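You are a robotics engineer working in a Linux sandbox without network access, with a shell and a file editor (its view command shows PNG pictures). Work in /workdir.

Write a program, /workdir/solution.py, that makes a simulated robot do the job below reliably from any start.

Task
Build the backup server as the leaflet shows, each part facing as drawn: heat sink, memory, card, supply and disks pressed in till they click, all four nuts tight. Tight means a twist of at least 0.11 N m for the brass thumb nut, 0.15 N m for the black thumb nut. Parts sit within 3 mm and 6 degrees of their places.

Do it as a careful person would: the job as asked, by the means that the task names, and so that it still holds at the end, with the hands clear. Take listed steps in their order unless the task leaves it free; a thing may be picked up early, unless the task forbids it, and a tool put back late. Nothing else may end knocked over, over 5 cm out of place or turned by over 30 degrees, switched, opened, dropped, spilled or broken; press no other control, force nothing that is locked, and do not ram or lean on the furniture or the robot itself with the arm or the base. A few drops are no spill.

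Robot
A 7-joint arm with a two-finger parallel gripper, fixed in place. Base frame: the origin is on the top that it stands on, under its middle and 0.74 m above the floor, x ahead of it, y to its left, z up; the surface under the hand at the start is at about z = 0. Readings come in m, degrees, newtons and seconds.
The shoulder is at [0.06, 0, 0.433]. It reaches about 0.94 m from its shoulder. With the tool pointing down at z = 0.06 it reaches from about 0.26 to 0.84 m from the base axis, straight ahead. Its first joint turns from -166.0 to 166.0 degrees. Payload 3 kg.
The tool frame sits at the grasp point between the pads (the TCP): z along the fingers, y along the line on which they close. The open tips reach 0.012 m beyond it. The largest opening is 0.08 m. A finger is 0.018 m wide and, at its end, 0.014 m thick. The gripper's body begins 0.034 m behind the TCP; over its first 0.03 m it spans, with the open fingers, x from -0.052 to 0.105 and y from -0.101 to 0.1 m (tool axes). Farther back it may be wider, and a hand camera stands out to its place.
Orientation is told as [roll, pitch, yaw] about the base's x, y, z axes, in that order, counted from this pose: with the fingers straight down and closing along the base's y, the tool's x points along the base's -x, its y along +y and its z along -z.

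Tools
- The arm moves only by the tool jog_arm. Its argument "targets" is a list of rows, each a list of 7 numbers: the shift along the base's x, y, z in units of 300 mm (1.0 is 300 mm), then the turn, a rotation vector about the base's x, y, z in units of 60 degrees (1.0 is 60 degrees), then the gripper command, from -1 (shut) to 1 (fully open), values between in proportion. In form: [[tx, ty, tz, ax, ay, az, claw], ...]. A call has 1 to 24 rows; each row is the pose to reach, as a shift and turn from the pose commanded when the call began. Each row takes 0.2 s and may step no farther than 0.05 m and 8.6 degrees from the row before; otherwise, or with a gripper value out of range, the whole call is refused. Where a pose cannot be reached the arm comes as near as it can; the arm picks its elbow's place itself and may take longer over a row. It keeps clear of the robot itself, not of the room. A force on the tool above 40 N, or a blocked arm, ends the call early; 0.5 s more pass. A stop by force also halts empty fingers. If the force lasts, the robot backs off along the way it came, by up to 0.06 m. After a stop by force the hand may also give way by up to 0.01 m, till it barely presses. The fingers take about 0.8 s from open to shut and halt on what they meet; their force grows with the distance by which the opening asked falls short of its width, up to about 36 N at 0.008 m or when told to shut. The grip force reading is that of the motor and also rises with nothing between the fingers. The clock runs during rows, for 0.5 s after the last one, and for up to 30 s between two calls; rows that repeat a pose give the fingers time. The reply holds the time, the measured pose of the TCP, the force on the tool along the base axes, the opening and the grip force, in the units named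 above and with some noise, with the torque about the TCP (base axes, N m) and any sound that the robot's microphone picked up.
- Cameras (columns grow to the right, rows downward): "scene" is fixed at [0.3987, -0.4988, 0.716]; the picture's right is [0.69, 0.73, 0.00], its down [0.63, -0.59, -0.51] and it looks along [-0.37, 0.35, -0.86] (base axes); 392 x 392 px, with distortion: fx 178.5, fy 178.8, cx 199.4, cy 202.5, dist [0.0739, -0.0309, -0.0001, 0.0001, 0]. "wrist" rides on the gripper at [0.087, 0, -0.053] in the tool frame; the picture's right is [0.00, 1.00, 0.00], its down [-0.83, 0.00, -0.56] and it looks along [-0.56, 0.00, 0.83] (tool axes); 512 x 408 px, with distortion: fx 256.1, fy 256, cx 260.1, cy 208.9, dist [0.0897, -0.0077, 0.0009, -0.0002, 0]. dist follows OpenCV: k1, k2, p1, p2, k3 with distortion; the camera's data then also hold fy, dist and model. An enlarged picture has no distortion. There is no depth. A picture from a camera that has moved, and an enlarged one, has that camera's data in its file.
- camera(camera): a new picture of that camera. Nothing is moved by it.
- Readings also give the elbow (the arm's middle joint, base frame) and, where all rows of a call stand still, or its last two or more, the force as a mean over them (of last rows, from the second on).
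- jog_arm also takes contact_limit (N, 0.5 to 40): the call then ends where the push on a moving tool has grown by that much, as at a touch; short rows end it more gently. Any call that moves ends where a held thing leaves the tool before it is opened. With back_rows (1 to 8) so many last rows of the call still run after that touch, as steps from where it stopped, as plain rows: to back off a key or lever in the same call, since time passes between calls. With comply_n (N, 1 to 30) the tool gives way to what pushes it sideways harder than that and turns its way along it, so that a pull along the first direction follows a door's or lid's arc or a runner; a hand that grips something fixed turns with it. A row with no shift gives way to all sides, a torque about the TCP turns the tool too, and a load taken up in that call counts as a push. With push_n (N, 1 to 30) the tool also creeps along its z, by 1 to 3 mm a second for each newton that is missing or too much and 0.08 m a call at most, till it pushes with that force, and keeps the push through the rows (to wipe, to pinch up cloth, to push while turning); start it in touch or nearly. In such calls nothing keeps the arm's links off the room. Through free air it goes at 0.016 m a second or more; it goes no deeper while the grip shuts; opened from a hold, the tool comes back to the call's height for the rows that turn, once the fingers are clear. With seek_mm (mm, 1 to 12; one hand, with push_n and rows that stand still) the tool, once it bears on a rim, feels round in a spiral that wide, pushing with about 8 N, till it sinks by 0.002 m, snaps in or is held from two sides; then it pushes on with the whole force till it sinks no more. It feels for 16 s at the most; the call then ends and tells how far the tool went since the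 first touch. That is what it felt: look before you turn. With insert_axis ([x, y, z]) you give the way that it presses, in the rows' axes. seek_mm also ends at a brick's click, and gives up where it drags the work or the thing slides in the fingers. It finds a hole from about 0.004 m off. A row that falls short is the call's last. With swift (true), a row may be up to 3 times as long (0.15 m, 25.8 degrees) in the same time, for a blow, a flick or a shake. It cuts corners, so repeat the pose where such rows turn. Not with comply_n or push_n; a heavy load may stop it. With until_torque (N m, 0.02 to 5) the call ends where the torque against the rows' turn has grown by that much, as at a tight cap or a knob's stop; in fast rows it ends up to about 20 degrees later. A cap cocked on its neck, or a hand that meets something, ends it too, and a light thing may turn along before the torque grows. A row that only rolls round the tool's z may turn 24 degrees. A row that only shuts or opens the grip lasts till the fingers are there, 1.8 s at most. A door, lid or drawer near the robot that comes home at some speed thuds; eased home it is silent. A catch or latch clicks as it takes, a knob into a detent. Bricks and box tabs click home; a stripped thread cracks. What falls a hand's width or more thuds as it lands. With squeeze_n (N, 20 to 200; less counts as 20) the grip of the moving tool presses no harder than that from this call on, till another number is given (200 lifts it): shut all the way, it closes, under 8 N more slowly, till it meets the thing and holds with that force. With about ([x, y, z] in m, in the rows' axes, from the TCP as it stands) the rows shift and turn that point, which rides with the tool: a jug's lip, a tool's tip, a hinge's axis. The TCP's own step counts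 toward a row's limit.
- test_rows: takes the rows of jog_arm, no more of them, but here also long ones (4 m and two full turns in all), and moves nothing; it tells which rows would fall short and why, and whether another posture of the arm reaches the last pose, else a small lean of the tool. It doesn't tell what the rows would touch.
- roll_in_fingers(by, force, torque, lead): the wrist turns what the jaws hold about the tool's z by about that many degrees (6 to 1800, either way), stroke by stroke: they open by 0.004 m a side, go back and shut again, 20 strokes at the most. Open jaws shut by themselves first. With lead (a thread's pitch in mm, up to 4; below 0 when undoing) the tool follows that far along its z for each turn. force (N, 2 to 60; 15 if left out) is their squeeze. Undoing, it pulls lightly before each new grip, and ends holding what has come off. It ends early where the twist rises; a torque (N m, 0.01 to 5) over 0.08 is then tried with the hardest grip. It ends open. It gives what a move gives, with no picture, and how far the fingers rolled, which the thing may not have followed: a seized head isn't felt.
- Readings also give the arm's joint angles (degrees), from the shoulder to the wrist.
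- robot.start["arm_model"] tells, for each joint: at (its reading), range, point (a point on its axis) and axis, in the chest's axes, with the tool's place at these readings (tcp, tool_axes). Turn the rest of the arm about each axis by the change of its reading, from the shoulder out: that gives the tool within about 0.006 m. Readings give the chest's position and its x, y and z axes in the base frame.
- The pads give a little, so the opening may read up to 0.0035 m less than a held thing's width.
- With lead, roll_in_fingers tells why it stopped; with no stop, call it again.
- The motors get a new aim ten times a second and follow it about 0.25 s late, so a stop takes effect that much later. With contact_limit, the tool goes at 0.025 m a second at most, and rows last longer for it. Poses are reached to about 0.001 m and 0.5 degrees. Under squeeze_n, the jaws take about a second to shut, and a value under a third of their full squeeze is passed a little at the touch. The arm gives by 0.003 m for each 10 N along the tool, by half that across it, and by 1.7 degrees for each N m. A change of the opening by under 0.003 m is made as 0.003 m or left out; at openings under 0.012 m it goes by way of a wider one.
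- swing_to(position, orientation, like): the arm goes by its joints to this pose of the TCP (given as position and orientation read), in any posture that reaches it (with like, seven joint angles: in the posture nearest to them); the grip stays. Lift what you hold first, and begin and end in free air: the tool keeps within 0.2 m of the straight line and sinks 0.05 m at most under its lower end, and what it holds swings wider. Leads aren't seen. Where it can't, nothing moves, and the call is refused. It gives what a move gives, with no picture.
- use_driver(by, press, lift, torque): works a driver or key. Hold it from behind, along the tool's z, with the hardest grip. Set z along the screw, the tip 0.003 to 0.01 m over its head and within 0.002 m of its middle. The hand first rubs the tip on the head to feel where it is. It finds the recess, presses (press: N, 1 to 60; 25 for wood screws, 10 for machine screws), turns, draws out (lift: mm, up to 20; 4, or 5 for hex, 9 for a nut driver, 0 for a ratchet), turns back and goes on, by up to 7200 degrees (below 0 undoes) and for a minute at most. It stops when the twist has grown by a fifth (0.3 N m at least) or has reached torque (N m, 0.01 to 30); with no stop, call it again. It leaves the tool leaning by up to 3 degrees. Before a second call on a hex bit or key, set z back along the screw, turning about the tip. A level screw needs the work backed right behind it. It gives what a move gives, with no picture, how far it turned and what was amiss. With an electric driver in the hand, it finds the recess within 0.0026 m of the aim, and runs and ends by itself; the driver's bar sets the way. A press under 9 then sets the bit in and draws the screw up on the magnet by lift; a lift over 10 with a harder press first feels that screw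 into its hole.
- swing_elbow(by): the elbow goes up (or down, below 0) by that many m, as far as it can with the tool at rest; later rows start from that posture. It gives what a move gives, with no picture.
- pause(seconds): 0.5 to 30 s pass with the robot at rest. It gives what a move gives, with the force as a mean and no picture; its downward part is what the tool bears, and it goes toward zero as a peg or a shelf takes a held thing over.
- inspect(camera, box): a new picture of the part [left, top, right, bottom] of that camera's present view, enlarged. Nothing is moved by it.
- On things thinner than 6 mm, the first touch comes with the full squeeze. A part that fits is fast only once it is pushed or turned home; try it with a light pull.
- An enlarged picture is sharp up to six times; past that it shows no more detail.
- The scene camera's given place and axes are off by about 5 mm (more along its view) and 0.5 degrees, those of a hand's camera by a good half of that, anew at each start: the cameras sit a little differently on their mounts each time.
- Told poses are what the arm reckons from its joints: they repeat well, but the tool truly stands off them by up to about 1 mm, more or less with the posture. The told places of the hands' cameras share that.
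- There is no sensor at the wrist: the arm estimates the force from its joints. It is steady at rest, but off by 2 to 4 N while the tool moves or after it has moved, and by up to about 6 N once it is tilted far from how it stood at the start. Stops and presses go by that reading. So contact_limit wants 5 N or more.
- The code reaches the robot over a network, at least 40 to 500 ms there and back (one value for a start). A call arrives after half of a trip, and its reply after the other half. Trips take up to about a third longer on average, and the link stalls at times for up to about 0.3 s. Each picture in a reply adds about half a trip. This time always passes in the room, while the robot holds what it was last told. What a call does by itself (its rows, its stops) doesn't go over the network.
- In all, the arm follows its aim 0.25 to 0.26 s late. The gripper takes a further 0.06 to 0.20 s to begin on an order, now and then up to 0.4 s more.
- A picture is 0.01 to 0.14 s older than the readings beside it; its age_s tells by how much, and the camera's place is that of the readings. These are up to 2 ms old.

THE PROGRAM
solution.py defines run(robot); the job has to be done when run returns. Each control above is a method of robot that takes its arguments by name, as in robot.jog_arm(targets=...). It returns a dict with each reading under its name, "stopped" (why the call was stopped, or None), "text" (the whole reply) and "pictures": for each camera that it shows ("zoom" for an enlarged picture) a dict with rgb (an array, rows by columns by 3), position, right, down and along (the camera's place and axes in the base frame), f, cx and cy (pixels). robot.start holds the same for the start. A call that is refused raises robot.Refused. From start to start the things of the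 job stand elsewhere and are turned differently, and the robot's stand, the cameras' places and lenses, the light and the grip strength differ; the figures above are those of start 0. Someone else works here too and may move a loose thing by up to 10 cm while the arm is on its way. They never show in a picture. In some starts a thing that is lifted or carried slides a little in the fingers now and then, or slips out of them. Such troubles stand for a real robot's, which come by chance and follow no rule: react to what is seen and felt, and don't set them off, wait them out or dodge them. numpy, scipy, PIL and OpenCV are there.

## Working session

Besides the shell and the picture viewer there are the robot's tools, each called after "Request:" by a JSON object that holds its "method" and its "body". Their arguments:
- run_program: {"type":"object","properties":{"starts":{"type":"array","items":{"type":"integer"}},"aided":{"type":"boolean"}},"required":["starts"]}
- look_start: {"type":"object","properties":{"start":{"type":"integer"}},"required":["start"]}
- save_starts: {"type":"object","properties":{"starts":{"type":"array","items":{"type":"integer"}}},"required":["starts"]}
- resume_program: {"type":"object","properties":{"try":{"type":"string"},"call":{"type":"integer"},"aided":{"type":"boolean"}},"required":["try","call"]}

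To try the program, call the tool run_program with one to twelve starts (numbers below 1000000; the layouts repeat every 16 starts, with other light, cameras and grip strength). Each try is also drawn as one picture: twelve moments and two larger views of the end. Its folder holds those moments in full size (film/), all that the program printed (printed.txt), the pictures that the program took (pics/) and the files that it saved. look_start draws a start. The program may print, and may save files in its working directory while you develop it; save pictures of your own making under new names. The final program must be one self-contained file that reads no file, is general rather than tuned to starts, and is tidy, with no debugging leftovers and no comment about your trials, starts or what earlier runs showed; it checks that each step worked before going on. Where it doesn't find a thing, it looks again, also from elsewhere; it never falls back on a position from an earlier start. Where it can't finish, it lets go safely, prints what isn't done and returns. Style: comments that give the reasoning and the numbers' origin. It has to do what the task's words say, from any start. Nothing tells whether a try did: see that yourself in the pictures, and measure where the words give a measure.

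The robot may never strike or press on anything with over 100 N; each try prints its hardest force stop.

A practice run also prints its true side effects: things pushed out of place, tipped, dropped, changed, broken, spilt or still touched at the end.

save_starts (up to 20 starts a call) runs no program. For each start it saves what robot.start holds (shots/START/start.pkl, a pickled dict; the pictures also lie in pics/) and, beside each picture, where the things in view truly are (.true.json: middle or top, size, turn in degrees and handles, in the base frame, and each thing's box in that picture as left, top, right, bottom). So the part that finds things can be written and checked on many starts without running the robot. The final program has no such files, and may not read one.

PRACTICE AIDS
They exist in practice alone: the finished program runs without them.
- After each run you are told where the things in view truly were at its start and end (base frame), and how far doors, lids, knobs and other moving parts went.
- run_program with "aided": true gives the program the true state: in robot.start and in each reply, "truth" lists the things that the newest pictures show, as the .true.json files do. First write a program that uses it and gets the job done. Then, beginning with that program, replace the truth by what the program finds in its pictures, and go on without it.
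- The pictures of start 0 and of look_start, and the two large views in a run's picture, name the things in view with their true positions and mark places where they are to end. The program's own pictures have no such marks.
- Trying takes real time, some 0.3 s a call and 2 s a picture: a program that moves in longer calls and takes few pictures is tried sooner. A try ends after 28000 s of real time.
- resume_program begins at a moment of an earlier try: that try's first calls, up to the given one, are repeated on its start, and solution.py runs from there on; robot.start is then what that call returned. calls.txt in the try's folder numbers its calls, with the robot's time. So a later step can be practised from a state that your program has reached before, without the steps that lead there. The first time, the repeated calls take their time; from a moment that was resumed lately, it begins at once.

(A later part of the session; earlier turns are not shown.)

View /tmp/m.png

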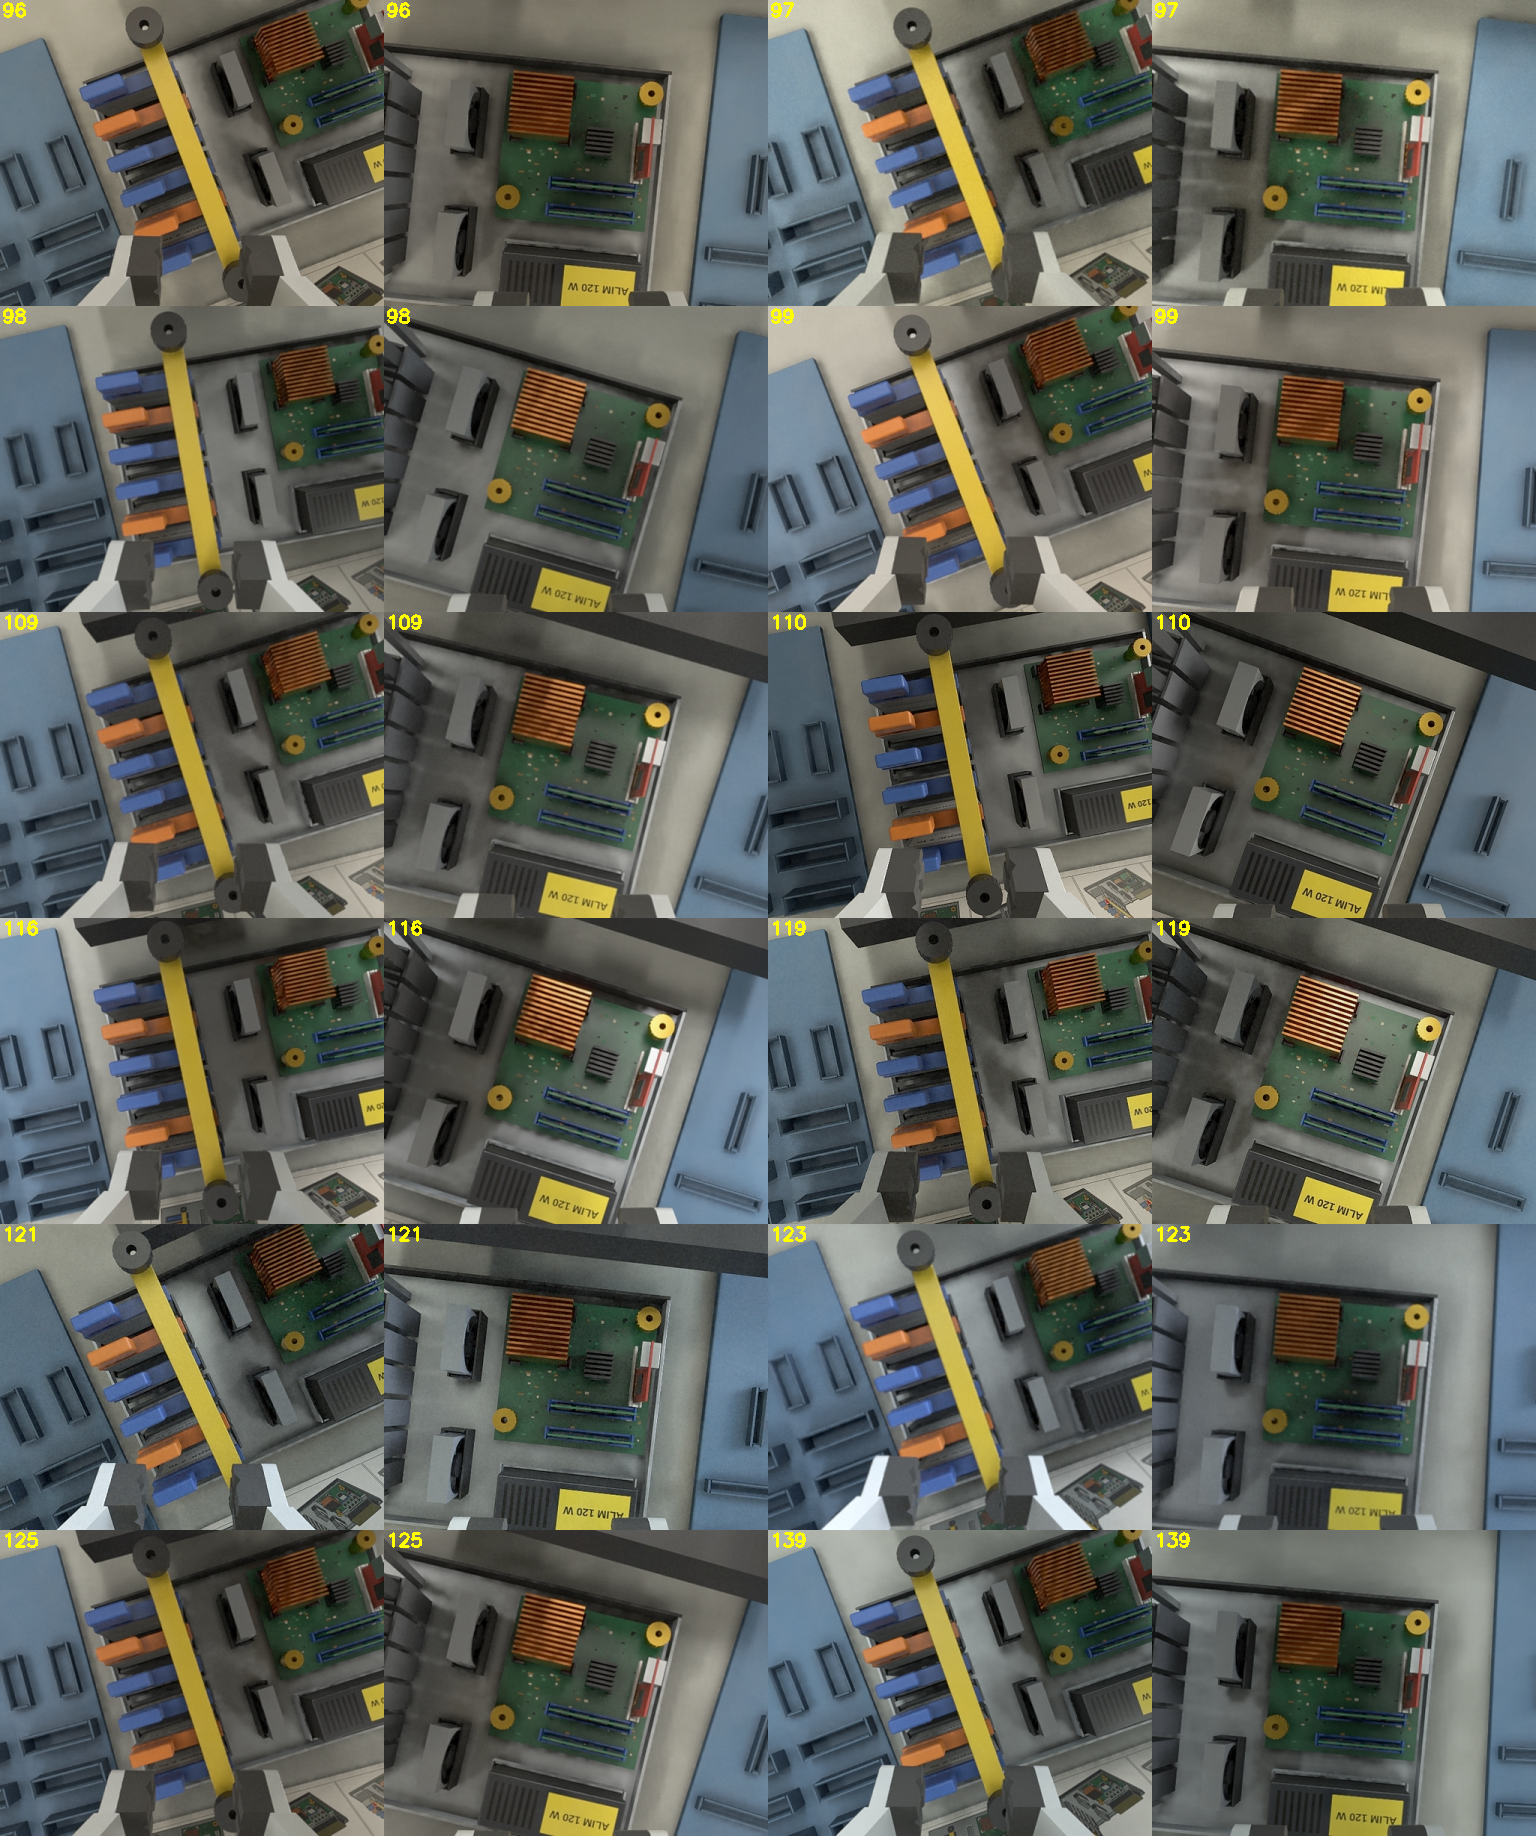

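```bash
cd /workdir && ls runs/045_start109 && cat runs/045_start109/printed.txt && grep -n "" runs/045_start109/calls.txt | head -5 && wc -l runs/045_start109/calls.txt && grep -n -i "force\|stop" runs/045_start109/calls.txt | head; cat runs/045_start121/printed.txt; sed -n '/^def strokes/,/^def [a-z_]*(/p' src/60_building.py
```

```text
calls.txt
film
film.png
pics
printed.txt
solution.py
power supply: the part slipped out of the fingers
power supply: the part slipped out of the fingers
black thumb nut: the arm stopped in a stroke: stopped in row 3: the force on the tool passed its limit at 91 N (the readings are from after the stop); the commanded pose is now the measured one
The server is built.
1:1 2.4 s jog_arm
2:2 2.6 s test_rows
3:3 5.4 s jog_arm
4:4 5.6 s test_rows
5:5 5.7 s inspect
1798 runs/045_start109/calls.txt
The server is built.
```

```bash
cd /workdir && grep -n "def " src/60_building.py && n=$(grep -n "def strokes" src/60_building.py | cut -d: -f1) && sed -n "$((n-110)),$((n+110))p" src/60_building.py
```

```text
15:    def __init__(self, kind, base, place, height, entry, slack=0, clicks=False):
22:def leaflet_steps():
37:    def __init__(self, scene):
42:    def base(self, step):
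45:    def seat(self, step):
48:    def measure_base(self, step, least=0.33):
61:    def look_down_on_base(self, step):
65:    def look_at_base(self, step):
70:    def press(self, step):
85:    def insert(self, step, facing, again):
101:    def find_part(self, step):
108:    def put_in(self, step):
141:    def confirm(self, step, thing):
162:    def stroke_room(self, nut, grip, clearance):
171:    def turning_grip(self, nut, way, clearance):
182:            def merit(ease):
197:    def way_to_go(self, step):
209:    def strokes(self, nut, grip, room, way):
213:        def tool(angle, height=0.0):
216:        def arc(first, last, height=0.0):
251:    def tighten(self, step):
263:        def is_tight():
287:    def review(self):
306:    def recover(self):
325:    def give_up(self):
334:    def do(self, step):
        return short < allowed and (not step.clicks or self.press(step))

    def find_part(self, step):
        """Looks for a part that has gone missing, also in the empty seats that it could have fallen into."""
        self.look_down_on_base(step)  # a part that slips on its way in may have dragged the chassis along
        kinds = DISKS.values() if step.kind in DISKS.values() else [step.kind]
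        empty = [other for other in self.steps if other.kind in kinds and not other.thing]
        self.scene.find_again(step.kind, [self.seat(other) for other in empty])

    def put_in(self, step):
        arm, scene, kind = self.arm, self.scene, step.kind
        if self.held:
            goals = alike(kind, self.seat(step))
            ease, goal = self.ease_with_load(goals, step.entry)
            if ease < 0.25:  # as good as that is a pose that has failed twice
                self.put_back(goals, step.entry)
        if not self.held:
            if kind in scene.missing():
                self.find_part(step)
            goals = alike(kind, self.seat(step))
            # A part that lies at the seat or has been dropped may be in the way of the others, so it goes first.
            # Then come those that stand upright, which leaves more room to turn the others over.
            chosen = min(scene.loose(kind), key=lambda thing: (
                norm(thing.pose.t - goals[0].t) > 0.05, thing.attempts // 2, not thing.views, thing.pose.tilt > 45))
            chosen.attempts += 1
            goal = self.fetch(chosen, goals, step.entry)
        thing, facing, tool = self.held, self.seat(step).inv @ goal, goal @ self.grip.tool
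        hover = tool.shifted((step.entry + HOVER) * Z)
        self.come_over(hover, tool)
        for again in (False, True, True):
            if self.insert(step, facing, again):
                break
            arm.go(arm.aim.shifted((hover.t - arm.aim.t) * Z), step=0.005)
        else:
            raise Hindered("the " + kind.name + " does not go in")
        self.release()
        thing.pose = (self.seat(step) @ facing).shifted(step.slack * Z * (kind in PITCH))
        if step.clicks and not arm.has_clicked:
            raise Trouble("the " + kind.name + " came loose again")
        self.confirm(step, thing)
        self.rise()

    def confirm(self, step, thing):
        """Looks whether a part that was just let go sits in its place; if not, it counts as loose again."""
        scene, on_seat = self.scene, self.seat(step).inv @ thing.pose
        for again in (False, True):
            if again:  # a catch that takes may jolt the whole chassis aside
                scene.go_look(thing.middle, 0.25, (5, 15))
                self.look_at_base(step)
                thing.pose = self.seat(step) @ on_seat
            view = scene.close_up(thing.pose @ step.kind.shape.corners, 0.012)
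            pose, sureness = scene.measure(step.kind, thing.pose, [view], (1.2, 1.2, 0.5, 0.5, 0.5, 2))
            LOG("  seated", view.name, sureness, (thing.pose.inv @ pose).t / MM, turn_between(thing.pose.R, pose.R))
            # The socket leaves the processor 2 mm each way; farther off, it lies on the rim.
            allowed = (2.1 if again else 1.4) if step.kind is PROCESSOR else 2.6
            if sureness > 0.4 and abs((thing.pose.inv @ pose).t).max() < allowed * MM:
                break
        else:
            raise Trouble("the " + step.kind.name + " does not sit right")
        thing.pose, thing.fitted, step.thing = pose, True, thing
        if step.kind in PITCH:
            step.to_turn = max(step.slack, (pose.t - self.seat(step).t)[2] - 0.0005) / PITCH[step.kind] * 360

    def stroke_room(self, nut, grip, clearance):
        """How far (degrees) the hand can turn a nut back and forth from a grip, up to 60 each way."""
        angles = np.arange(0, 61, 2)
        free = []
        for side in SIDES:
            things, body = clearance.gaps(*stack([nut @ at(0, 0, 0, side * angle) @ grip.tool for angle in angles]))
            free.append(np.argmin(np.r_[(things > 0.0015) & (body > 0.002), False]) - 1)
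        return 2 * min(free)

    def turning_grip(self, nut, way, clearance):
        """The grip that allows the longest strokes on a nut with some way to go down, and half their length."""
        best, choice, down = -math.inf, None, nut.pose.shifted(-way * Z)
        on_the_way = self.travelling(None, None, clearance.opening)
        for grip in self.fitting_grips[nut.kind]:
            if 5 - grip.cost / 2 < best:
                break
            room = self.stroke_room(down, grip, clearance) if grip.tool.R[2, 2] < -0.6 else 0
            tool = nut.pose @ grip.tool
            cost = grip.cost / 2 + norm(turn_between(self.arm.aim.R, tool.R)) / 900

            def merit(ease):
                return 3 * math.log(room, 60) + ease - cost

            ease = self.ease(tool, clearance) if room >= 8 and merit(2) > best else -1
            while room >= 8 and ease > 0 and merit(ease) > best:
                tools = [tool] + [down @ at(0, 0, 0, side * room) @ grip.tool for side in (1, 0, -1)]
                if clearance.joint_room(tools) > 3 and self.is_reached(tools, tool @ BACK, on_the_way):
                    best, choice = merit(ease), (grip, room)
                    break
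                room *= 0.7
        if not choice:
            raise Trouble("no room to turn the " + nut.kind.name)
        LOG("turning", best, "cost", choice[0].cost, "lean", round(math.degrees(math.asin(0.999999 * choice[0].tool.R[2, 0]))), "yaw", round(Pose(R=nut.pose.R @ choice[0].tool.R @ DOWN).yaw), "room", choice[1])
        return choice

    def way_to_go(self, step):
        """Measures a nut on its stud; returns how far it is above its seat."""
        nut = step.thing
        self.look_at_base(step)
        view = self.scene.close_up(nut.pose @ nut.kind.shape.corners, 0.012)
        pose, sureness = self.scene.measure(nut.kind, nut.pose, [view], (0.8, 0.8, 2, 0.05, 0.05, 0.05))
        LOG("  nut", view.name, sureness, (pose.t - self.seat(step).t) / MM)
        if sureness < 0.35:
            raise Hindered("the " + nut.kind.name + " is not seen on its stud")
        nut.pose = pose
        return max((pose.t - self.seat(step).t)[2], 0)

    def strokes(self, nut, grip, room, way):
        """Takes a nut and gives it a series of strokes; yields how far each went and whether it ended by torque."""
        arm, opening, pace = self.arm, self.arm.opening, 4  # degrees a row

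        def tool(angle, height=0.0):
            return nut.pose @ Pose(height * Z, rot(2, angle)) @ grip.tool

        def arc(first, last, height=0.0):
            count = min(2 + int(abs(last - first) / pace), 20)
            return [tool(angle, height) for angle in np.linspace(first, last, count)]

        arm.settle(tool(0) @ Pose(-0.015 * Z))
        angle = 0
        try:
            if arm.follow([tool(0).shifted(arm.aim.t - arm.pose.t)], step=0.004, contact_limit=TOUCH):
                raise Hindered("the fingers met something beside the " + nut.kind.name)
            for _ in range(16):  # then it is time to look again, for the chassis may creep
                back = [arm.aim] + arc(angle, room) + [tool(room)] * 2  # open, turn back, wait, shut
                stopped = arm.run_rows(back, [opening] * (len(back) - 1) + [0])
                angle = -turn_between(arm.pose.R, tool(0).R)[2]
                if stopped:  # letting go of a nut under strain can jolt the arm
                    arm.set_opening(opening)
                    continue
                if abs(arm.width - grip.width) > 0.004:
                    raise Hindered("the fingers did not close on the " + nut.kind.name)
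                before, posture = arm.pose, arm.q
                stopped = arm.run_rows(arc(room, -room, -0.0005)[1:], until_torque=TIGHT[nut.kind] + TORQUE_DOUBT)
                stroke, by_torque = -turn_between(before.R, arm.pose.R)[2], "torque" in (stopped or "")
                LOG("   ", 0, round(stroke), arm.reply["wrist_torque"][2], arm.force, arm.width / MM, stopped and stopped[:60])
                # Close to its foot the whole arm swings round for a stroke. If that is quick, the hand strays from
                # the nut's axis and wrenches it, so the large joints are kept to some 3 degrees a row.
                pace = np.clip(3 * (stroke + 1) / (abs(arm.q - posture)[:4].max() + 1), 2, 8.4)
                sunk = min(stroke / 360 * PITCH[nut.kind], way)
                angle, way, nut.pose = angle - stroke, way - sunk, nut.pose.shifted(-sunk * Z)
                if stopped and not by_torque and stroke < room:
                    raise Hindered("the arm stopped in a stroke: " + stopped)
                yield stroke, by_torque
        finally:
            arm.set_opening(opening)
            arm.run_rows(arc(angle, 0))
            self.back_off()

    def tighten(self, step):
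        """Runs a nut down stroke by stroke, till it resists with well over the twist that is asked."""
        nut, opening = step.thing, self.grips[step.kind][0].opening(7 * MM)
        way = max((nut.pose.t - self.seat(step).t)[2], 0)
        nut.pose = Pose(nut.pose.t, rot(2, nut.pose.yaw))
        grip, room = self.turning_grip(nut, way, Clearance(self.scene.obstacles(nut), opening))
        tools = [nut.pose @ Pose(height * Z, rot(2, angle)) @ grip.tool
                 for height, angle in ((0, 0), (0, room), (0, -room), (-way, -room), (-way, room))]
        self.arm.set_opening(opening)
        self.come_over(tools[0] @ BACK, *tools)
        stops = []

        def is_tight():
            # The torque reading is noisy, so it is believed only once the whole thread has been run down, and when it
            # cuts six of eight strokes short. Failing that, the pads are left to slip on the seated nut for two turns,
            # which at the full squeeze takes 0.15 N m or more on a brass nut and 0.2 N m or more on a black one.
            return step.to_turn < (-60 if sum(stops[-8:]) >= 6 else -720)

        while not is_tight():
            count = len(stops)
            with contextlib.closing(self.strokes(nut, grip, room, self.way_to_go(step))) as series:
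                for stroke, by_torque in series:
                    step.to_turn -= max(stroke, 15)
                    stops.append(by_torque and stroke < 40)
                    if is_tight():
                        break
            if len(stops) == count:
                raise Hindered("the hand cannot turn about the " + nut.kind.name)
        way = self.way_to_go(step)
        if way > 0.001 and self.scene.go_look(nut.middle, 0.24, (35, 25)):  # a height shows best from the side
            way = self.way_to_go(step) - 0.0003
        if way > 0.001:
            step.to_turn = way / PITCH[nut.kind] * 360
            raise Trouble("the " + nut.kind.name + " is not down on its seat yet")
        self.rise()

    def review(self):
        """Looks over the finished server, one half at a time; returns the steps whose parts are not seen in place."""
        scene, wrong = self.scene, []
        for side in SIDES:
            steps = [step for step in self.steps if side * (scene.chassis.pose.inv @ step.thing.middle)[0] > 0]
            scene.go_look(scene.chassis.pose @ (np.array([side * 75, 0, 50]) * MM), 0.27)
            self.look_at_base(steps[0])
            for step in steps:
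                thing, shape = step.thing, step.kind.shape
                view = scene.close_up(thing.pose @ shape.corners, 0.012)
                if view.cover(shape, thing.pose) > 0.3:
                    pose, sureness = scene.measure(step.kind, thing.pose, [view], (1.5, 1.5, 1, 0.5, 0.5, 2))
                    miss, sight = pose @ shape.middle - self.seat(step) @ shape.middle, unit(pose.t - view.camera.t)
                    miss -= 0.5 * (miss @ sight) * sight  # one picture tells the distance only half as well
                    LOG("  review", thing.kind.name, view.name, sureness, miss / MM)
                    if sureness < 0.25 or norm(miss) > 0.004:  # the 3 mm that are allowed, and the doubt of one picture
                        wrong.append(step)
        return wrong

    def recover(self):
        """Gets the hand clear after trouble, and takes in what has changed."""
        if self.has_dropped():
            self.held.pose = self.held_pose()
            self.arm.set_opening(0)
            self.arm.has_lost_load = False
        if self.has_dropped() and self.arm.width > 0.001:  # the fingers have caught it again by some narrower spot
            self.shed(norm((self.arm.pose.t - self.intent.t)[:2]) < 0.01)
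        elif self.has_dropped():
            self.scene.lose(self.held)
            self.held = None
        self.rise()
        if self.unseen:
            if self.held:
```

```bash
cd /workdir && cat src/20_arm.py
```

```text
# ---------------------------------------------------------------------------------------------------------------------
# The arm: kinematics, clearance and motion
# ---------------------------------------------------------------------------------------------------------------------

# Link offsets and joint ranges as robot.start["arm_model"] gives them, reduced to the all-zero posture.
SHOULDER = np.array([0.06, 0, 0.433])
UPPER_ARM = np.array([0.0825, 0, 0.316])
FOREARM = np.array([-0.0825, 0, 0.384])
WRIST_TO_TCP = np.array([-0.088, 0, 0.207])
JOINT_RANGE = np.array([[-164, 164], [-99, 99], [-164, 164], [6, 174], [-164, 164], [-33, 179], [-209, 119]], float)
DOWN = np.diag([-1.0, 1, -1])  # the tool's axes at orientation [0, 0, 0]
FULL_OPENING = 0.08
OUT_OF_REACH = "out of reach"
TOUCH = 7  # N; the force reading wanders by up to 4 N while the arm moves

# Outlines, from the data sheet and pictures of the robot. Tool frame: palm (two steps), box on its back, camera,
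# camera strut and flange; then the handle and the cable plug.
HAND = Boxes.of([(-21, 21, -102, 102, -55, -34), (-29, 29, -103, 103, -100, -55), (-53, -20, -19, 19, -73, -34),
                 (74, 111, -15, 15, -80, -46), (25, 80, -6, 6, -97, -65), (-45, 45, -45, 45, -160, -100)])
FITTINGS = Boxes.of([(0, 75, -80, 0, -138, -102), (-35, 0, 0, 112, -118, -78)])
WRIST = Boxes.of([(-135, 50, -60, 60, -55, 55)])  # in the frame after joint 6
FOREARM_BULK = Boxes.of([(-55, 55, -60, 130, -200, 55), (-60, 60, -60, 60, -400, -200)])  # in the frame after joint 5
# The mounting plate overhangs the table; on it stand the foot and the column, here as balls (x, y, z, radius).
# The sizes include the berth that the arm itself gives them, as test_rows tells it.
PLATE = Boxes.of([(-300, 145, -130, 215, 64, 101)])
COLUMN = np.r_[[(45, 62, 163, 46), (66, 27, 166, 72), (71, 6, 165, 87), (66, 19, 127, 72), (66, 8, 185, 81)],
               np.linspace((60, 0, 240, 68), (60, 0, 500, 78), 11)] * MM
# A mast stands on the plate behind the column, and the arm does not keep clear of it by itself.
MAST = Boxes.of([(-205, -135, 135, 205, 100, 1000)])
# With the elbow folded, the wrist comes close to the shoulder's housing. Balls after joint 1, joint 5 and joint 6:
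HOUSING = np.array([(0, y, 0, 56) for y in (-74, -37, 0, 37, 74)] + [(0, 0, -z, 57) for z in range(40, 201, 40)]) * MM
FOREARM_BALLS = np.array([(0, 85, 0, 46), (0, 45, 0, 48), (0, 85, -60, 40), (0, 75, -120, 35), (0, 30, -200, 55)]) * MM
WRIST_BALLS = np.array([(0, 0, 0, 52), (-44, 0, 0, 48), (-88, 0, -40, 46), (-88, 0, 0, 46), (-88, 0, 60, 45)]) * MM
LINK_MARGIN = 0.016  # the arm stops when these come about this close
SWING_MARGIN = 0.028  # swing_to keeps this much farther off them than jog_arm does


def fingers(opening):
    """Pad and two steps of the slanted shank of each finger, in the tool frame."""
    half = opening / MM / 2
    steps = [(9, 0, 14, -9, 12), (9.5, 6, 22, -22, -9), (10.5, 14, 27, -34, -22)]
    return Boxes.of([(-x, x, side * (half + y0), side * (half + y1), z0, z1)
                     for side in (1, -1) for x, y0, y1, z0, z1 in steps])


def tool_turn(yaw, lean=0):
    """Tool axes for a yaw, leaning about the closing line; a positive lean raises the camera."""
    return rot(2, yaw) @ rot(1, lean) @ DOWN


def forward(q):
    """TCP, tool axes, wrist centre and the axes after joints 5 and 6, for an array of postures."""
    upper = rot(2, q[..., 0]) @ rot(1, q[..., 1]) @ rot(2, q[..., 2])
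    fore = upper @ rot(1, q[..., 3])
    wrist = SHOULDER + upper @ UPPER_ARM + fore @ FOREARM
    fifth = fore @ rot(2, q[..., 4])
    sixth = fifth @ rot(1, q[..., 5])
    return wrist + sixth @ WRIST_TO_TCP, sixth @ rot(2, q[..., 6]), wrist, fifth, sixth


def postures(pose, step=3.0):
    """All postures that reach a pose: joint 7 is swept, the rest follows in closed form."""
    q7 = np.arange(*JOINT_RANGE[6], step)
    sixth = pose.R @ rot(2, -q7)
    to_shoulder = SHOULDER - pose.t + sixth @ WRIST_TO_TCP
    a, b = norm(UPPER_ARM), norm(FOREARM)
    found = []
    with np.errstate(invalid="ignore"):
        q4 = np.degrees(np.arccos((norm(to_shoulder) ** 2 - a * a - b * b) / (2 * a * b))
                        + math.atan2(UPPER_ARM[0], UPPER_ARM[2]) - math.atan2(FOREARM[0], FOREARM[2]))
        from_fore = -(FOREARM + rot(1, -q4) @ UPPER_ARM)
        from_sixth = np.einsum("nji,nj->ni", sixth, to_shoulder)
        spread = np.arccos(from_fore[:, 2] / np.hypot(from_sixth[:, 0], from_sixth[:, 2]))
        for wrist_side in (1, -1):
            q6 = wrap(np.degrees(wrist_side * spread - np.arctan2(from_sixth[:, 0], from_sixth[:, 2])))
            v = np.einsum("nij,nj->ni", rot(1, q6), from_sixth)
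            q5 = wrap(np.degrees(np.arctan2(from_fore[:, 1], from_fore[:, 0]) - np.arctan2(v[:, 1], v[:, 0])))
            upper = sixth @ rot(1, -q6) @ rot(2, -q5) @ rot(1, -q4)
            for s in (1, -1):
                q1, q2, q3 = np.degrees([np.arctan2(s * upper[:, 1, 2], s * upper[:, 0, 2]),
                                         s * np.arccos(np.clip(upper[:, 2, 2], -1, 1)),
                                         np.arctan2(s * upper[:, 2, 1], -s * upper[:, 2, 0])])
                found.append(np.stack([q1, q2, q3, q4, q5, q6, q7], 1))
        found = np.concatenate(found)
        return found[joint_room(found) > 0.5]


def bearing_of(points):
    """Direction (degrees) of points as seen from the shoulder."""
    return np.degrees(np.arctan2(points[..., 1] - SHOULDER[1], points[..., 0] - SHOULDER[0]))


def joint_room(q):
    return np.minimum(q - JOINT_RANGE[:, 0], JOINT_RANGE[:, 1] - q).min(-1)


def body_gaps(boxes, origins, turns):
    """Distance of tool-frame boxes from the robot's own plate, mast and column."""
    gaps = boxes.gaps(origins, turns, Boxes.join([PLATE, MAST]))
    local = np.einsum("nji,nkj->nki", turns, COLUMN[:, :3] - origins[:, None])
    local = np.einsum("mji,nkmj->nkmi", boxes.axes, local[:, :, None] - boxes.centres, optimize=True)
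    return np.minimum(gaps, (norm(np.maximum(abs(local) - boxes.halves, 0)) - COLUMN[:, 3:]).min((1, 2)))


def shoulder_gaps(q):
    """Distance of the forearm and the wrist from the shoulder's housing, for an array of postures."""
    _, _, wrist, fifth, sixth = forward(q)
    balls = np.concatenate([fifth @ FOREARM_BALLS[:, :3].T, sixth @ WRIST_BALLS[:, :3].T], 2)
    balls += (wrist - SHOULDER)[..., None]
    apart = norm((rot(2, -q[:, 0]) @ balls).transpose(0, 2, 1)[:, :, None] - HOUSING[:, :3])
    return (apart - np.r_[FOREARM_BALLS, WRIST_BALLS][:, 3:] - HOUSING[:, 3]).min((1, 2))


def mast_gaps(q):
    return FOREARM_BULK.gaps(*forward(q)[2:4], MAST)


def leeway(q):
    """How far (degrees) postures are from the joints' ends, or from the shoulder's housing at 3 mm a degree."""
    return np.minimum(joint_room(q), (shoulder_gaps(q) - LINK_MARGIN) / 0.003) if len(q) else np.zeros(0)


def stack(poses):
    return np.array([p.t for p in poses]), np.array([p.R for p in poses])


def line(first, last, spacing=0.01):
    count = 2 + int(max(norm(last.t - first.t) / spacing, norm(turn_between(first.R, last.R)) / 7))
    return [first.towards(last, share) for share in np.linspace(0, 1, count)]


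class Clearance:
    """How much room the arm has among given obstacles, with a given opening and load (tool frame)."""

    def __init__(self, obstacles, opening, load=None):
        self.obstacles, self.opening = obstacles, opening
        self.hand = Boxes.join([HAND, fingers(opening)] + ([] if load is None else [load]))
        self.moving = Boxes.join([self.hand, FITTINGS])

    def gaps(self, origins, turns):
        """For each pose of the tool, its distance from the things and from the robot's own body."""
        return self.moving.gaps(origins, turns, self.obstacles), body_gaps(self.hand, origins, turns)

    def to_things(self, poses):
        return self.moving.gaps(*stack(poses), self.obstacles).min()

    def to_body(self, poses):
        return body_gaps(self.hand, *stack(poses)).min()

    def are_open(self, things, body):
        """Whether a swing can begin or end at such distances."""
        return (things > 0.028) & (body > SWING_MARGIN + 0.004)

    def of_links(self, q):
        _, _, wrist, fifth, sixth = forward(q)
        return np.minimum.reduce([WRIST.gaps(wrist, sixth, self.obstacles), body_gaps(WRIST, wrist, sixth) + 0.01,
                                  FOREARM_BULK.gaps(wrist, fifth, self.obstacles), shoulder_gaps(q) - LINK_MARGIN])

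    def allows(self, q, berth=0.012):
        return (self.of_links(q) > berth) & (mast_gaps(q) > 0)

    def of_postures(self, q):
        things, body = self.gaps(*forward(q)[:2])
        return np.minimum.reduce([things, self.of_links(q), 4 * (body - SWING_MARGIN) + 0.01])

    def joint_room(self, poses):
        """How far (degrees) the joints stay from their ends along these poses, in the best posture that is clear."""
        choices, room = posture_choices(poses, np.zeros(7))
        return room[self.allows(choices)].max(initial=0) if len(choices) else 0

    def ways_out(self, poses):
        """Ways from the first pose to open air, shortest first: straight up, then level, outwards or sideways."""
        tool = poses[0]
        headings = rot(2, [0, 45, -45, 90, -90]) @ unit((tool.t - SHOULDER) * [1, 1, 0])
        shifts = (np.arange(0, 0.23, 0.01)[:, None, None, None] * Z
                  + headings[:, None] * np.arange(0, 0.12, 0.01)[:, None])
        origins = tool.t + shifts.reshape(-1, 3)
        things, body = np.reshape(self.gaps(origins, np.tile(tool.R, (len(origins), 1, 1))), (2, *shifts.shape[:3]))
        clear = ((np.minimum.accumulate(body[:, :1, :1]) > min(body[0, 0, 0], 0) - 0.002) & self.are_open(things, body)
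                 & (np.minimum.accumulate(things, 2) > 0.011) & (np.minimum.accumulate(body, 2) > 0))
        shifts = sorted(shifts[clear], key=lambda shift: shift[2] + 1.3 * norm(shift[:2]) - 0.2 * shift @ headings[0])
        while shifts:
            way = [tool.shifted(shifts[0] * Z), tool.shifted(shifts[0])]
            if self.joint_room(way[::-1] + poses) > 2:
                yield way
            shifts = [shift for shift in shifts if norm(shift - shifts[0]) > 0.018]

    def ways_off(self, tool):
        """The ends of straight ways outwards from the robot's foot that draw away from things, longest first."""
        outwards = unit((tool.t - SHOULDER) * [1, 1, 0])
        for reach, turn, lift in itertools.product((0.1, 0.06, 0.03), (0, 35, -35, 70, -70),
                                                   (0.04, 0, 0.08, 0.13, -0.03)):
            way = line(tool, tool.shifted(reach * rot(2, turn) @ outwards + lift * Z), 0.005)
            things = self.gaps(*stack(way))[0]
            if (things > np.minimum(things[0] + 0.3 * norm(stack(way)[0] - tool.t), 0.008) - 0.003).all():
                yield way[-1]


def posture_choices(poses, near):
    """Postures for the first pose, best first, from which the following poses can be reached in the same manner."""
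    start = postures(poses[0])
    room = leeway(start)
    for pose in poses[1:]:
        later = postures(pose)
        if not len(start) or not len(later):
            return start[:0], room[:0]
        # Joints 1 and 3 trade off freely while the upper arm is upright, so the wrist and elbow tell the manner.
        change = abs(start[:, None, 3:] - later[None, :, 3:]).max(2)
        change = np.maximum(change, abs(start[:, None, :3] - later[None, :, :3]).max(2) / 3)
        room = np.minimum(room, np.where(change < 35, leeway(later)[None] - change / 20, -1).max(1))
    cost = (-12 * np.minimum(room, 12) + 0.25 * abs(start - near).max(1) + 2 * np.maximum(abs(start[:, 1]) - 50, 0)
            + 0.3 * abs(start[:, 2]))
    order = np.argsort(cost)
    order = order[room[order] > 0]
    return start[order], room[order]


def joint_line(first, last, spacing=2.5):
    return np.linspace(first, last, 2 + int(abs(last - first).max() / spacing))


def plan_path(start, goal, clearance, random):
    """Corner postures of a clear path in joint space, or None. First tried are low paths with a wide berth that
    swing little beyond their ends, so that a load stays over the table."""
    ends = np.array([start, goal])
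    end_tcp, end_turns = forward(ends)[:2]
    end_gaps, end_bearings = clearance.of_postures(ends), bearing_of(end_tcp)
    if end_gaps.min() < 0.002:
        return None
    least_down = min(0.7, -end_turns[:, 2, 2].max() - 0.1)  # the tool stays within 45 degrees of pointing down
    least_to_mast = min(0, mast_gaps(ends).min() - 0.002)

    def clear(q, berth):
        tcp, turns = forward(q)[:2]
        if (abs(bearing_of(tcp) - end_bearings.mean()).max() > np.ptp(end_bearings) / 2 + overshoot
                or tcp[:, 2].max() > end_tcp[:, 2].max() + headroom or mast_gaps(q).min() < least_to_mast):
            return False
        # An end may itself lie closer to something; the berth asked for grows with the distance from it.
        wanted = np.clip((end_gaps - 0.002 + 0.15 * norm(tcp[:, None] - end_tcp)).min(1), 0.002, berth)
        return (-turns[:, 2, 2]).min() > least_down and (clearance.of_postures(q) >= wanted).all()

    def free(a, b, berth):
        q = joint_line(a, b)
        return clear(q[::4], berth) and clear(q, berth)

    def sample():
        share = random.uniform(-0.1, 1.1)
        q = start + (goal - start) * share
        q += random.normal(0, 1, 7) * [0, 12, 15, 10, 20, 15, 25] * random.uniform(0.3, 2) - [0, 8, 0, 4, 0, 0, 0]
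        q[0] += wrap(random.normal(np.interp(share, (0, 1), end_bearings), overshoot / 3) - bearing_of(forward(q)[0]))
        return np.clip(q, JOINT_RANGE[:, 0] + 3, JOINT_RANGE[:, 1] - 3)

    for berth, headroom, overshoot, rounds in ((0.03, 0.08, 12, 300), (0.02, 0.12, 20, 400), (0.018, 0.3, 35, 300),
                                               (0.010, 1, 90, 400)):
        if free(start, goal, berth):
            return [goal]
        trees = [[start]], [[goal]]  # each entry is the path from that end to a node
        for _ in range(rounds):
            q = sample()
            if not clear(q[None], berth):
                continue
            links = []
            for tree in trees:
                nearest = sorted(tree, key=lambda path: norm(path[-1] - q) + 10 * len(path))[:2]
                links.append(next((path for path in nearest if free(path[-1], q, berth)), None))
                if links[-1]:
                    tree.append(links[-1] + [q])
            if all(links):
                path, corners = links[0] + [q] + links[1][::-1], []
                while len(path) > 1:
                    skip = next(i for i in range(len(path) - 1, 0, -1) if i == 1 or free(path[0], path[i], berth))
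                    path = path[skip:]
                    corners.append(path[0])
                return corners
    return None


def routes(first, last):
    """Ways for the tool round the robot from one pose to another: ever higher and wider, and turning either way."""
    ends = np.array([first.t, last.t])
    bearings, radii = bearing_of(ends), norm((ends - SHOULDER)[:, :2])
    short = wrap(Pose(R=last.R @ first.R.T).yaw)
    for lift, bulge in sorted(itertools.product((0, 0.03, 0.07, 0.12), (0, 0.04, 0.09)), key=sum):
        level = max(first.t[2], last.t[2]) + lift
        for turn in (short, short - math.copysign(360, short)):
            lean = turn_between(first.R, rot(2, -turn) @ last.R)
            yield turn, [Pose(SHOULDER * X + level * Z + rot(2, np.interp(s, (0, 1), bearings)) @ X
                              * (np.interp(s, (0, 1), radii) + bulge * math.sin(math.pi * s)),
                              rot(2, s * turn) @ turn_by(s * lean) @ first.R) for s in np.linspace(0, 1, 9)] + [last]


def through(corners, spacing):
    """Poses along the straight lines between corners, less the first."""
    return [pose for a, b in zip(corners, corners[1:]) for pose in line(a, b, spacing)[1:]]


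class Arm:
    """The robot's controls, with the commanded pose kept track of."""

    def __init__(self, robot):
        self.robot = robot
        self.random = np.random.default_rng(0)
        self.opening = FULL_OPENING  # as commanded
        self.heard = ""
        self.has_lost_load = False
        self.note(robot.start)
        self.aim = self.pose

    def note(self, reply):
        self.reply = reply
        self.pose = Pose(reply["position"],
                         Rotation.from_euler("xyz", reply["orientation"], degrees=True).as_matrix() @ DOWN)
        self.q = np.array(reply["joint angles"])
        self.width = reply["width"]
        self.force = np.array(reply.get("mean force", reply["ft_force"]))
        self.heard += "".join(re.findall("heard:.*", reply["text"]))
        if "left the tool" in (reply.get("stopped") or ""):
            self.aim, self.has_lost_load = self.pose, True
            raise Trouble("the part slipped out of the fingers")
        return reply

    @property
    def has_clicked(self):
        """A catch takes with a snap and comes undone with a pop."""
        return self.heard.rfind("snap") > self.heard.rfind("pop")

    def rows(self, poses, openings=None):
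        return [[*map(float, (p.t - self.aim.t) / 0.3), *map(float, turn_between(self.aim.R, p.R) / 60),
                 float(2 * opening / FULL_OPENING - 1)]
                for p, opening in zip(poses, openings or itertools.repeat(self.opening))]

    def run_rows(self, poses, openings=None, **options):
        """One jog_arm call through these poses; returns why it stopped early, or None."""
        reply = self.robot.jog_arm(targets=self.rows(poses, openings), **options)
        self.opening = openings[-1] if openings else self.opening
        self.note(reply)
        stopped = reply["stopped"] or (OUT_OF_REACH if OUT_OF_REACH in reply["text"] else None)
        self.aim = self.pose if stopped or "push_n" in options else poses[-1]
        return stopped

    def follow(self, corners, step=0.02, **options):
        """Goes along straight lines; returns why it stopped early, or None."""
        poses = through([self.aim] + list(corners), step) + [corners[-1]]
        for first in range(0, len(poses), 24):
            stopped = self.run_rows(poses[first:first + 24], **options)
            if stopped:
                return stopped
        return None

    def shift(self, by, **options):
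        return self.follow([self.aim.shifted(by)], **options)

    def go(self, *corners, step=0.02):
        """Moves through free air, where any stop is trouble."""
        stopped = self.follow(corners, step)
        if stopped:
            raise Hindered("the arm stopped on its way: " + stopped)

    def settle(self, goal, point=0 * Z):
        """Goes to a nearby pose, with a point of the tool's frame right on its place.

        The joints stick and slip, so the arm stops up to 1 mm off its aim; but its readings tell by how much.
        """
        aim = goal
        for gain in (0.7, 0.5, 0.5, 0.4, 0.4, 0.4):
            self.go(aim, step=0.008)
            miss = goal @ point - self.pose @ point
            LOG("    settle", miss / MM, turn_between(self.pose.R, goal.R))
            if norm(miss[:2]) < 0.55 * MM and abs(miss[2]) < 1 * MM:
                break
            aim = aim.shifted(gain * miss)

    def can_follow(self, corners):
        return "fall short" not in self.robot.test_rows(targets=self.rows(corners))["text"]

    def can_reach(self, pose, opening):
        """Whether, by the arm's own reckoning, some posture reaches this pose clear of the robot itself."""
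        text = self.robot.test_rows(targets=self.rows([pose], [opening]))["text"]
        return "fall short" not in text or "another posture" in text

    def set_opening(self, opening):
        self.opening = opening
        # Letting go of a part that has latched can jolt the arm into a stop, which also halts the fingers.
        if self.run_rows([self.aim] * 2) and opening:
            self.run_rows([self.aim] * 2)

    def swing(self, goal_q):
        """Follows the straight line in joint space, in stretches short enough for swing_to to take them directly."""
        q, stretch = joint_line(self.q, goal_q)[1:], 12
        while len(q):
            end = q[:stretch][-1]
            tcp, turn = forward(end)[:2]
            orientation = Rotation.from_matrix(turn @ DOWN).as_euler("xyz", degrees=True)
            try:
                reply = self.note(self.robot.swing_to(position=tcp.tolist(), orientation=orientation.tolist(),
                                                      like=end.tolist()))
            except self.robot.Refused:
                if stretch == 1:
                    return False
                stretch //= 2
                continue
            self.aim = self.pose if reply["stopped"] else Pose(tcp, turn)
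            if reply["stopped"]:
                raise Hindered("the arm stopped on its way: " + reply["stopped"])
            q = q[stretch:]
        return True

    def is_well_placed(self, poses, clearance):
        """Whether the present posture, carried on through these poses, keeps the links clear."""
        q = self.q[None]
        for options in map(postures, poses):
            if not len(options):
                return False
            q = options[np.argmin(abs(options - q) @ [0.3, 0.3, 0.3, 0.3, 1, 0.3, 1])][None]
            if shoulder_gaps(q)[0] < min(0.04, shoulder_gaps(options).max() - 0.015):
                return False
        return clearance.allows(q, 0.008)[0] and joint_room(self.q) > 0.5

    def unfold(self, clearance):
        """Close to its foot the folded arm may be unable to rise or to turn, so it reaches out. Returns if it did."""
        is_folded = norm((self.aim.t - SHOULDER)[:2]) < 0.36 or leeway(self.q[None])[0] < 2
        end = next((end for end in clearance.ways_off(self.aim) if self.can_follow([end])), None) if is_folded else None
        LOG("unfold", self.aim.t / MM, end and end.t / MM)
        return end is not None and not self.follow([end], 0.005, contact_limit=2 * TOUCH)

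    def rise(self, clearance):
        """Gets the hand into open air, or at least up as far as it goes."""
        for attempt in range(4):
            if clearance.are_open(*clearance.gaps(*stack([self.aim])))[0]:
                return
            for way in itertools.islice(clearance.ways_out([self.aim]), 15):
                if self.can_follow(way) and not self.follow(way):
                    return
            if not attempt:  # short of the end of its reach, where the folded arm would jam
                lifts = (up for up in (0.04, 0.025, 0.01) if self.can_follow([self.aim.shifted((up + 0.012) * Z)]))
                self.shift(next(lifts, 0) * Z, step=0.01)
            elif not self.unfold(clearance):
                return

    def travel(self, poses, clearance):
        """Goes to the first pose through free air, in a posture that can go on through the others, if it can."""
        return self.cross_over(poses, clearance) or self.unfold(clearance) and self.cross_over(poses, clearance)

    def cross_over(self, poses, clearance):
        self.rise(clearance)
        berth = np.clip(clearance.to_things([self.aim, poses[0]]) - 0.002, 0.003, 0.025)
        failed = []
        for turn, route in routes(self.aim, poses[0]):
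            way = through([self.aim] + route, 0.02)
            if failed.count(turn) < 3 and clearance.to_things(way) > berth and clearance.to_body(way) > 0.008:
                if self.can_follow(route + poses[1:]):
                    stopped = self.follow(route, 0.04)
                    if stopped not in (None, OUT_OF_REACH):
                        raise Hindered("the arm stopped on its way: " + stopped)
                    if not stopped and self.is_well_placed(poses, clearance) and self.can_follow(poses):
                        return True
                    break
                failed.append(turn)
        # The arm does not get there in its present manner, so it changes its posture on the way.
        LOG("swing", self.q.round(), len(failed))
        choices = posture_choices(poses, self.q)[0]
        if len(choices):
            choices = choices[clearance.allows(choices)]
        for _ in range(4):
            if not len(choices):
                break
            goal = choices[0]
            choices = choices[abs(choices - goal)[:, 4:].max(1) > 12]
            corners = plan_path(self.q, goal, clearance, self.random)
            if corners and all(self.swing(corner) for corner in corners) and self.can_follow(poses):
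                return True
        return False
```

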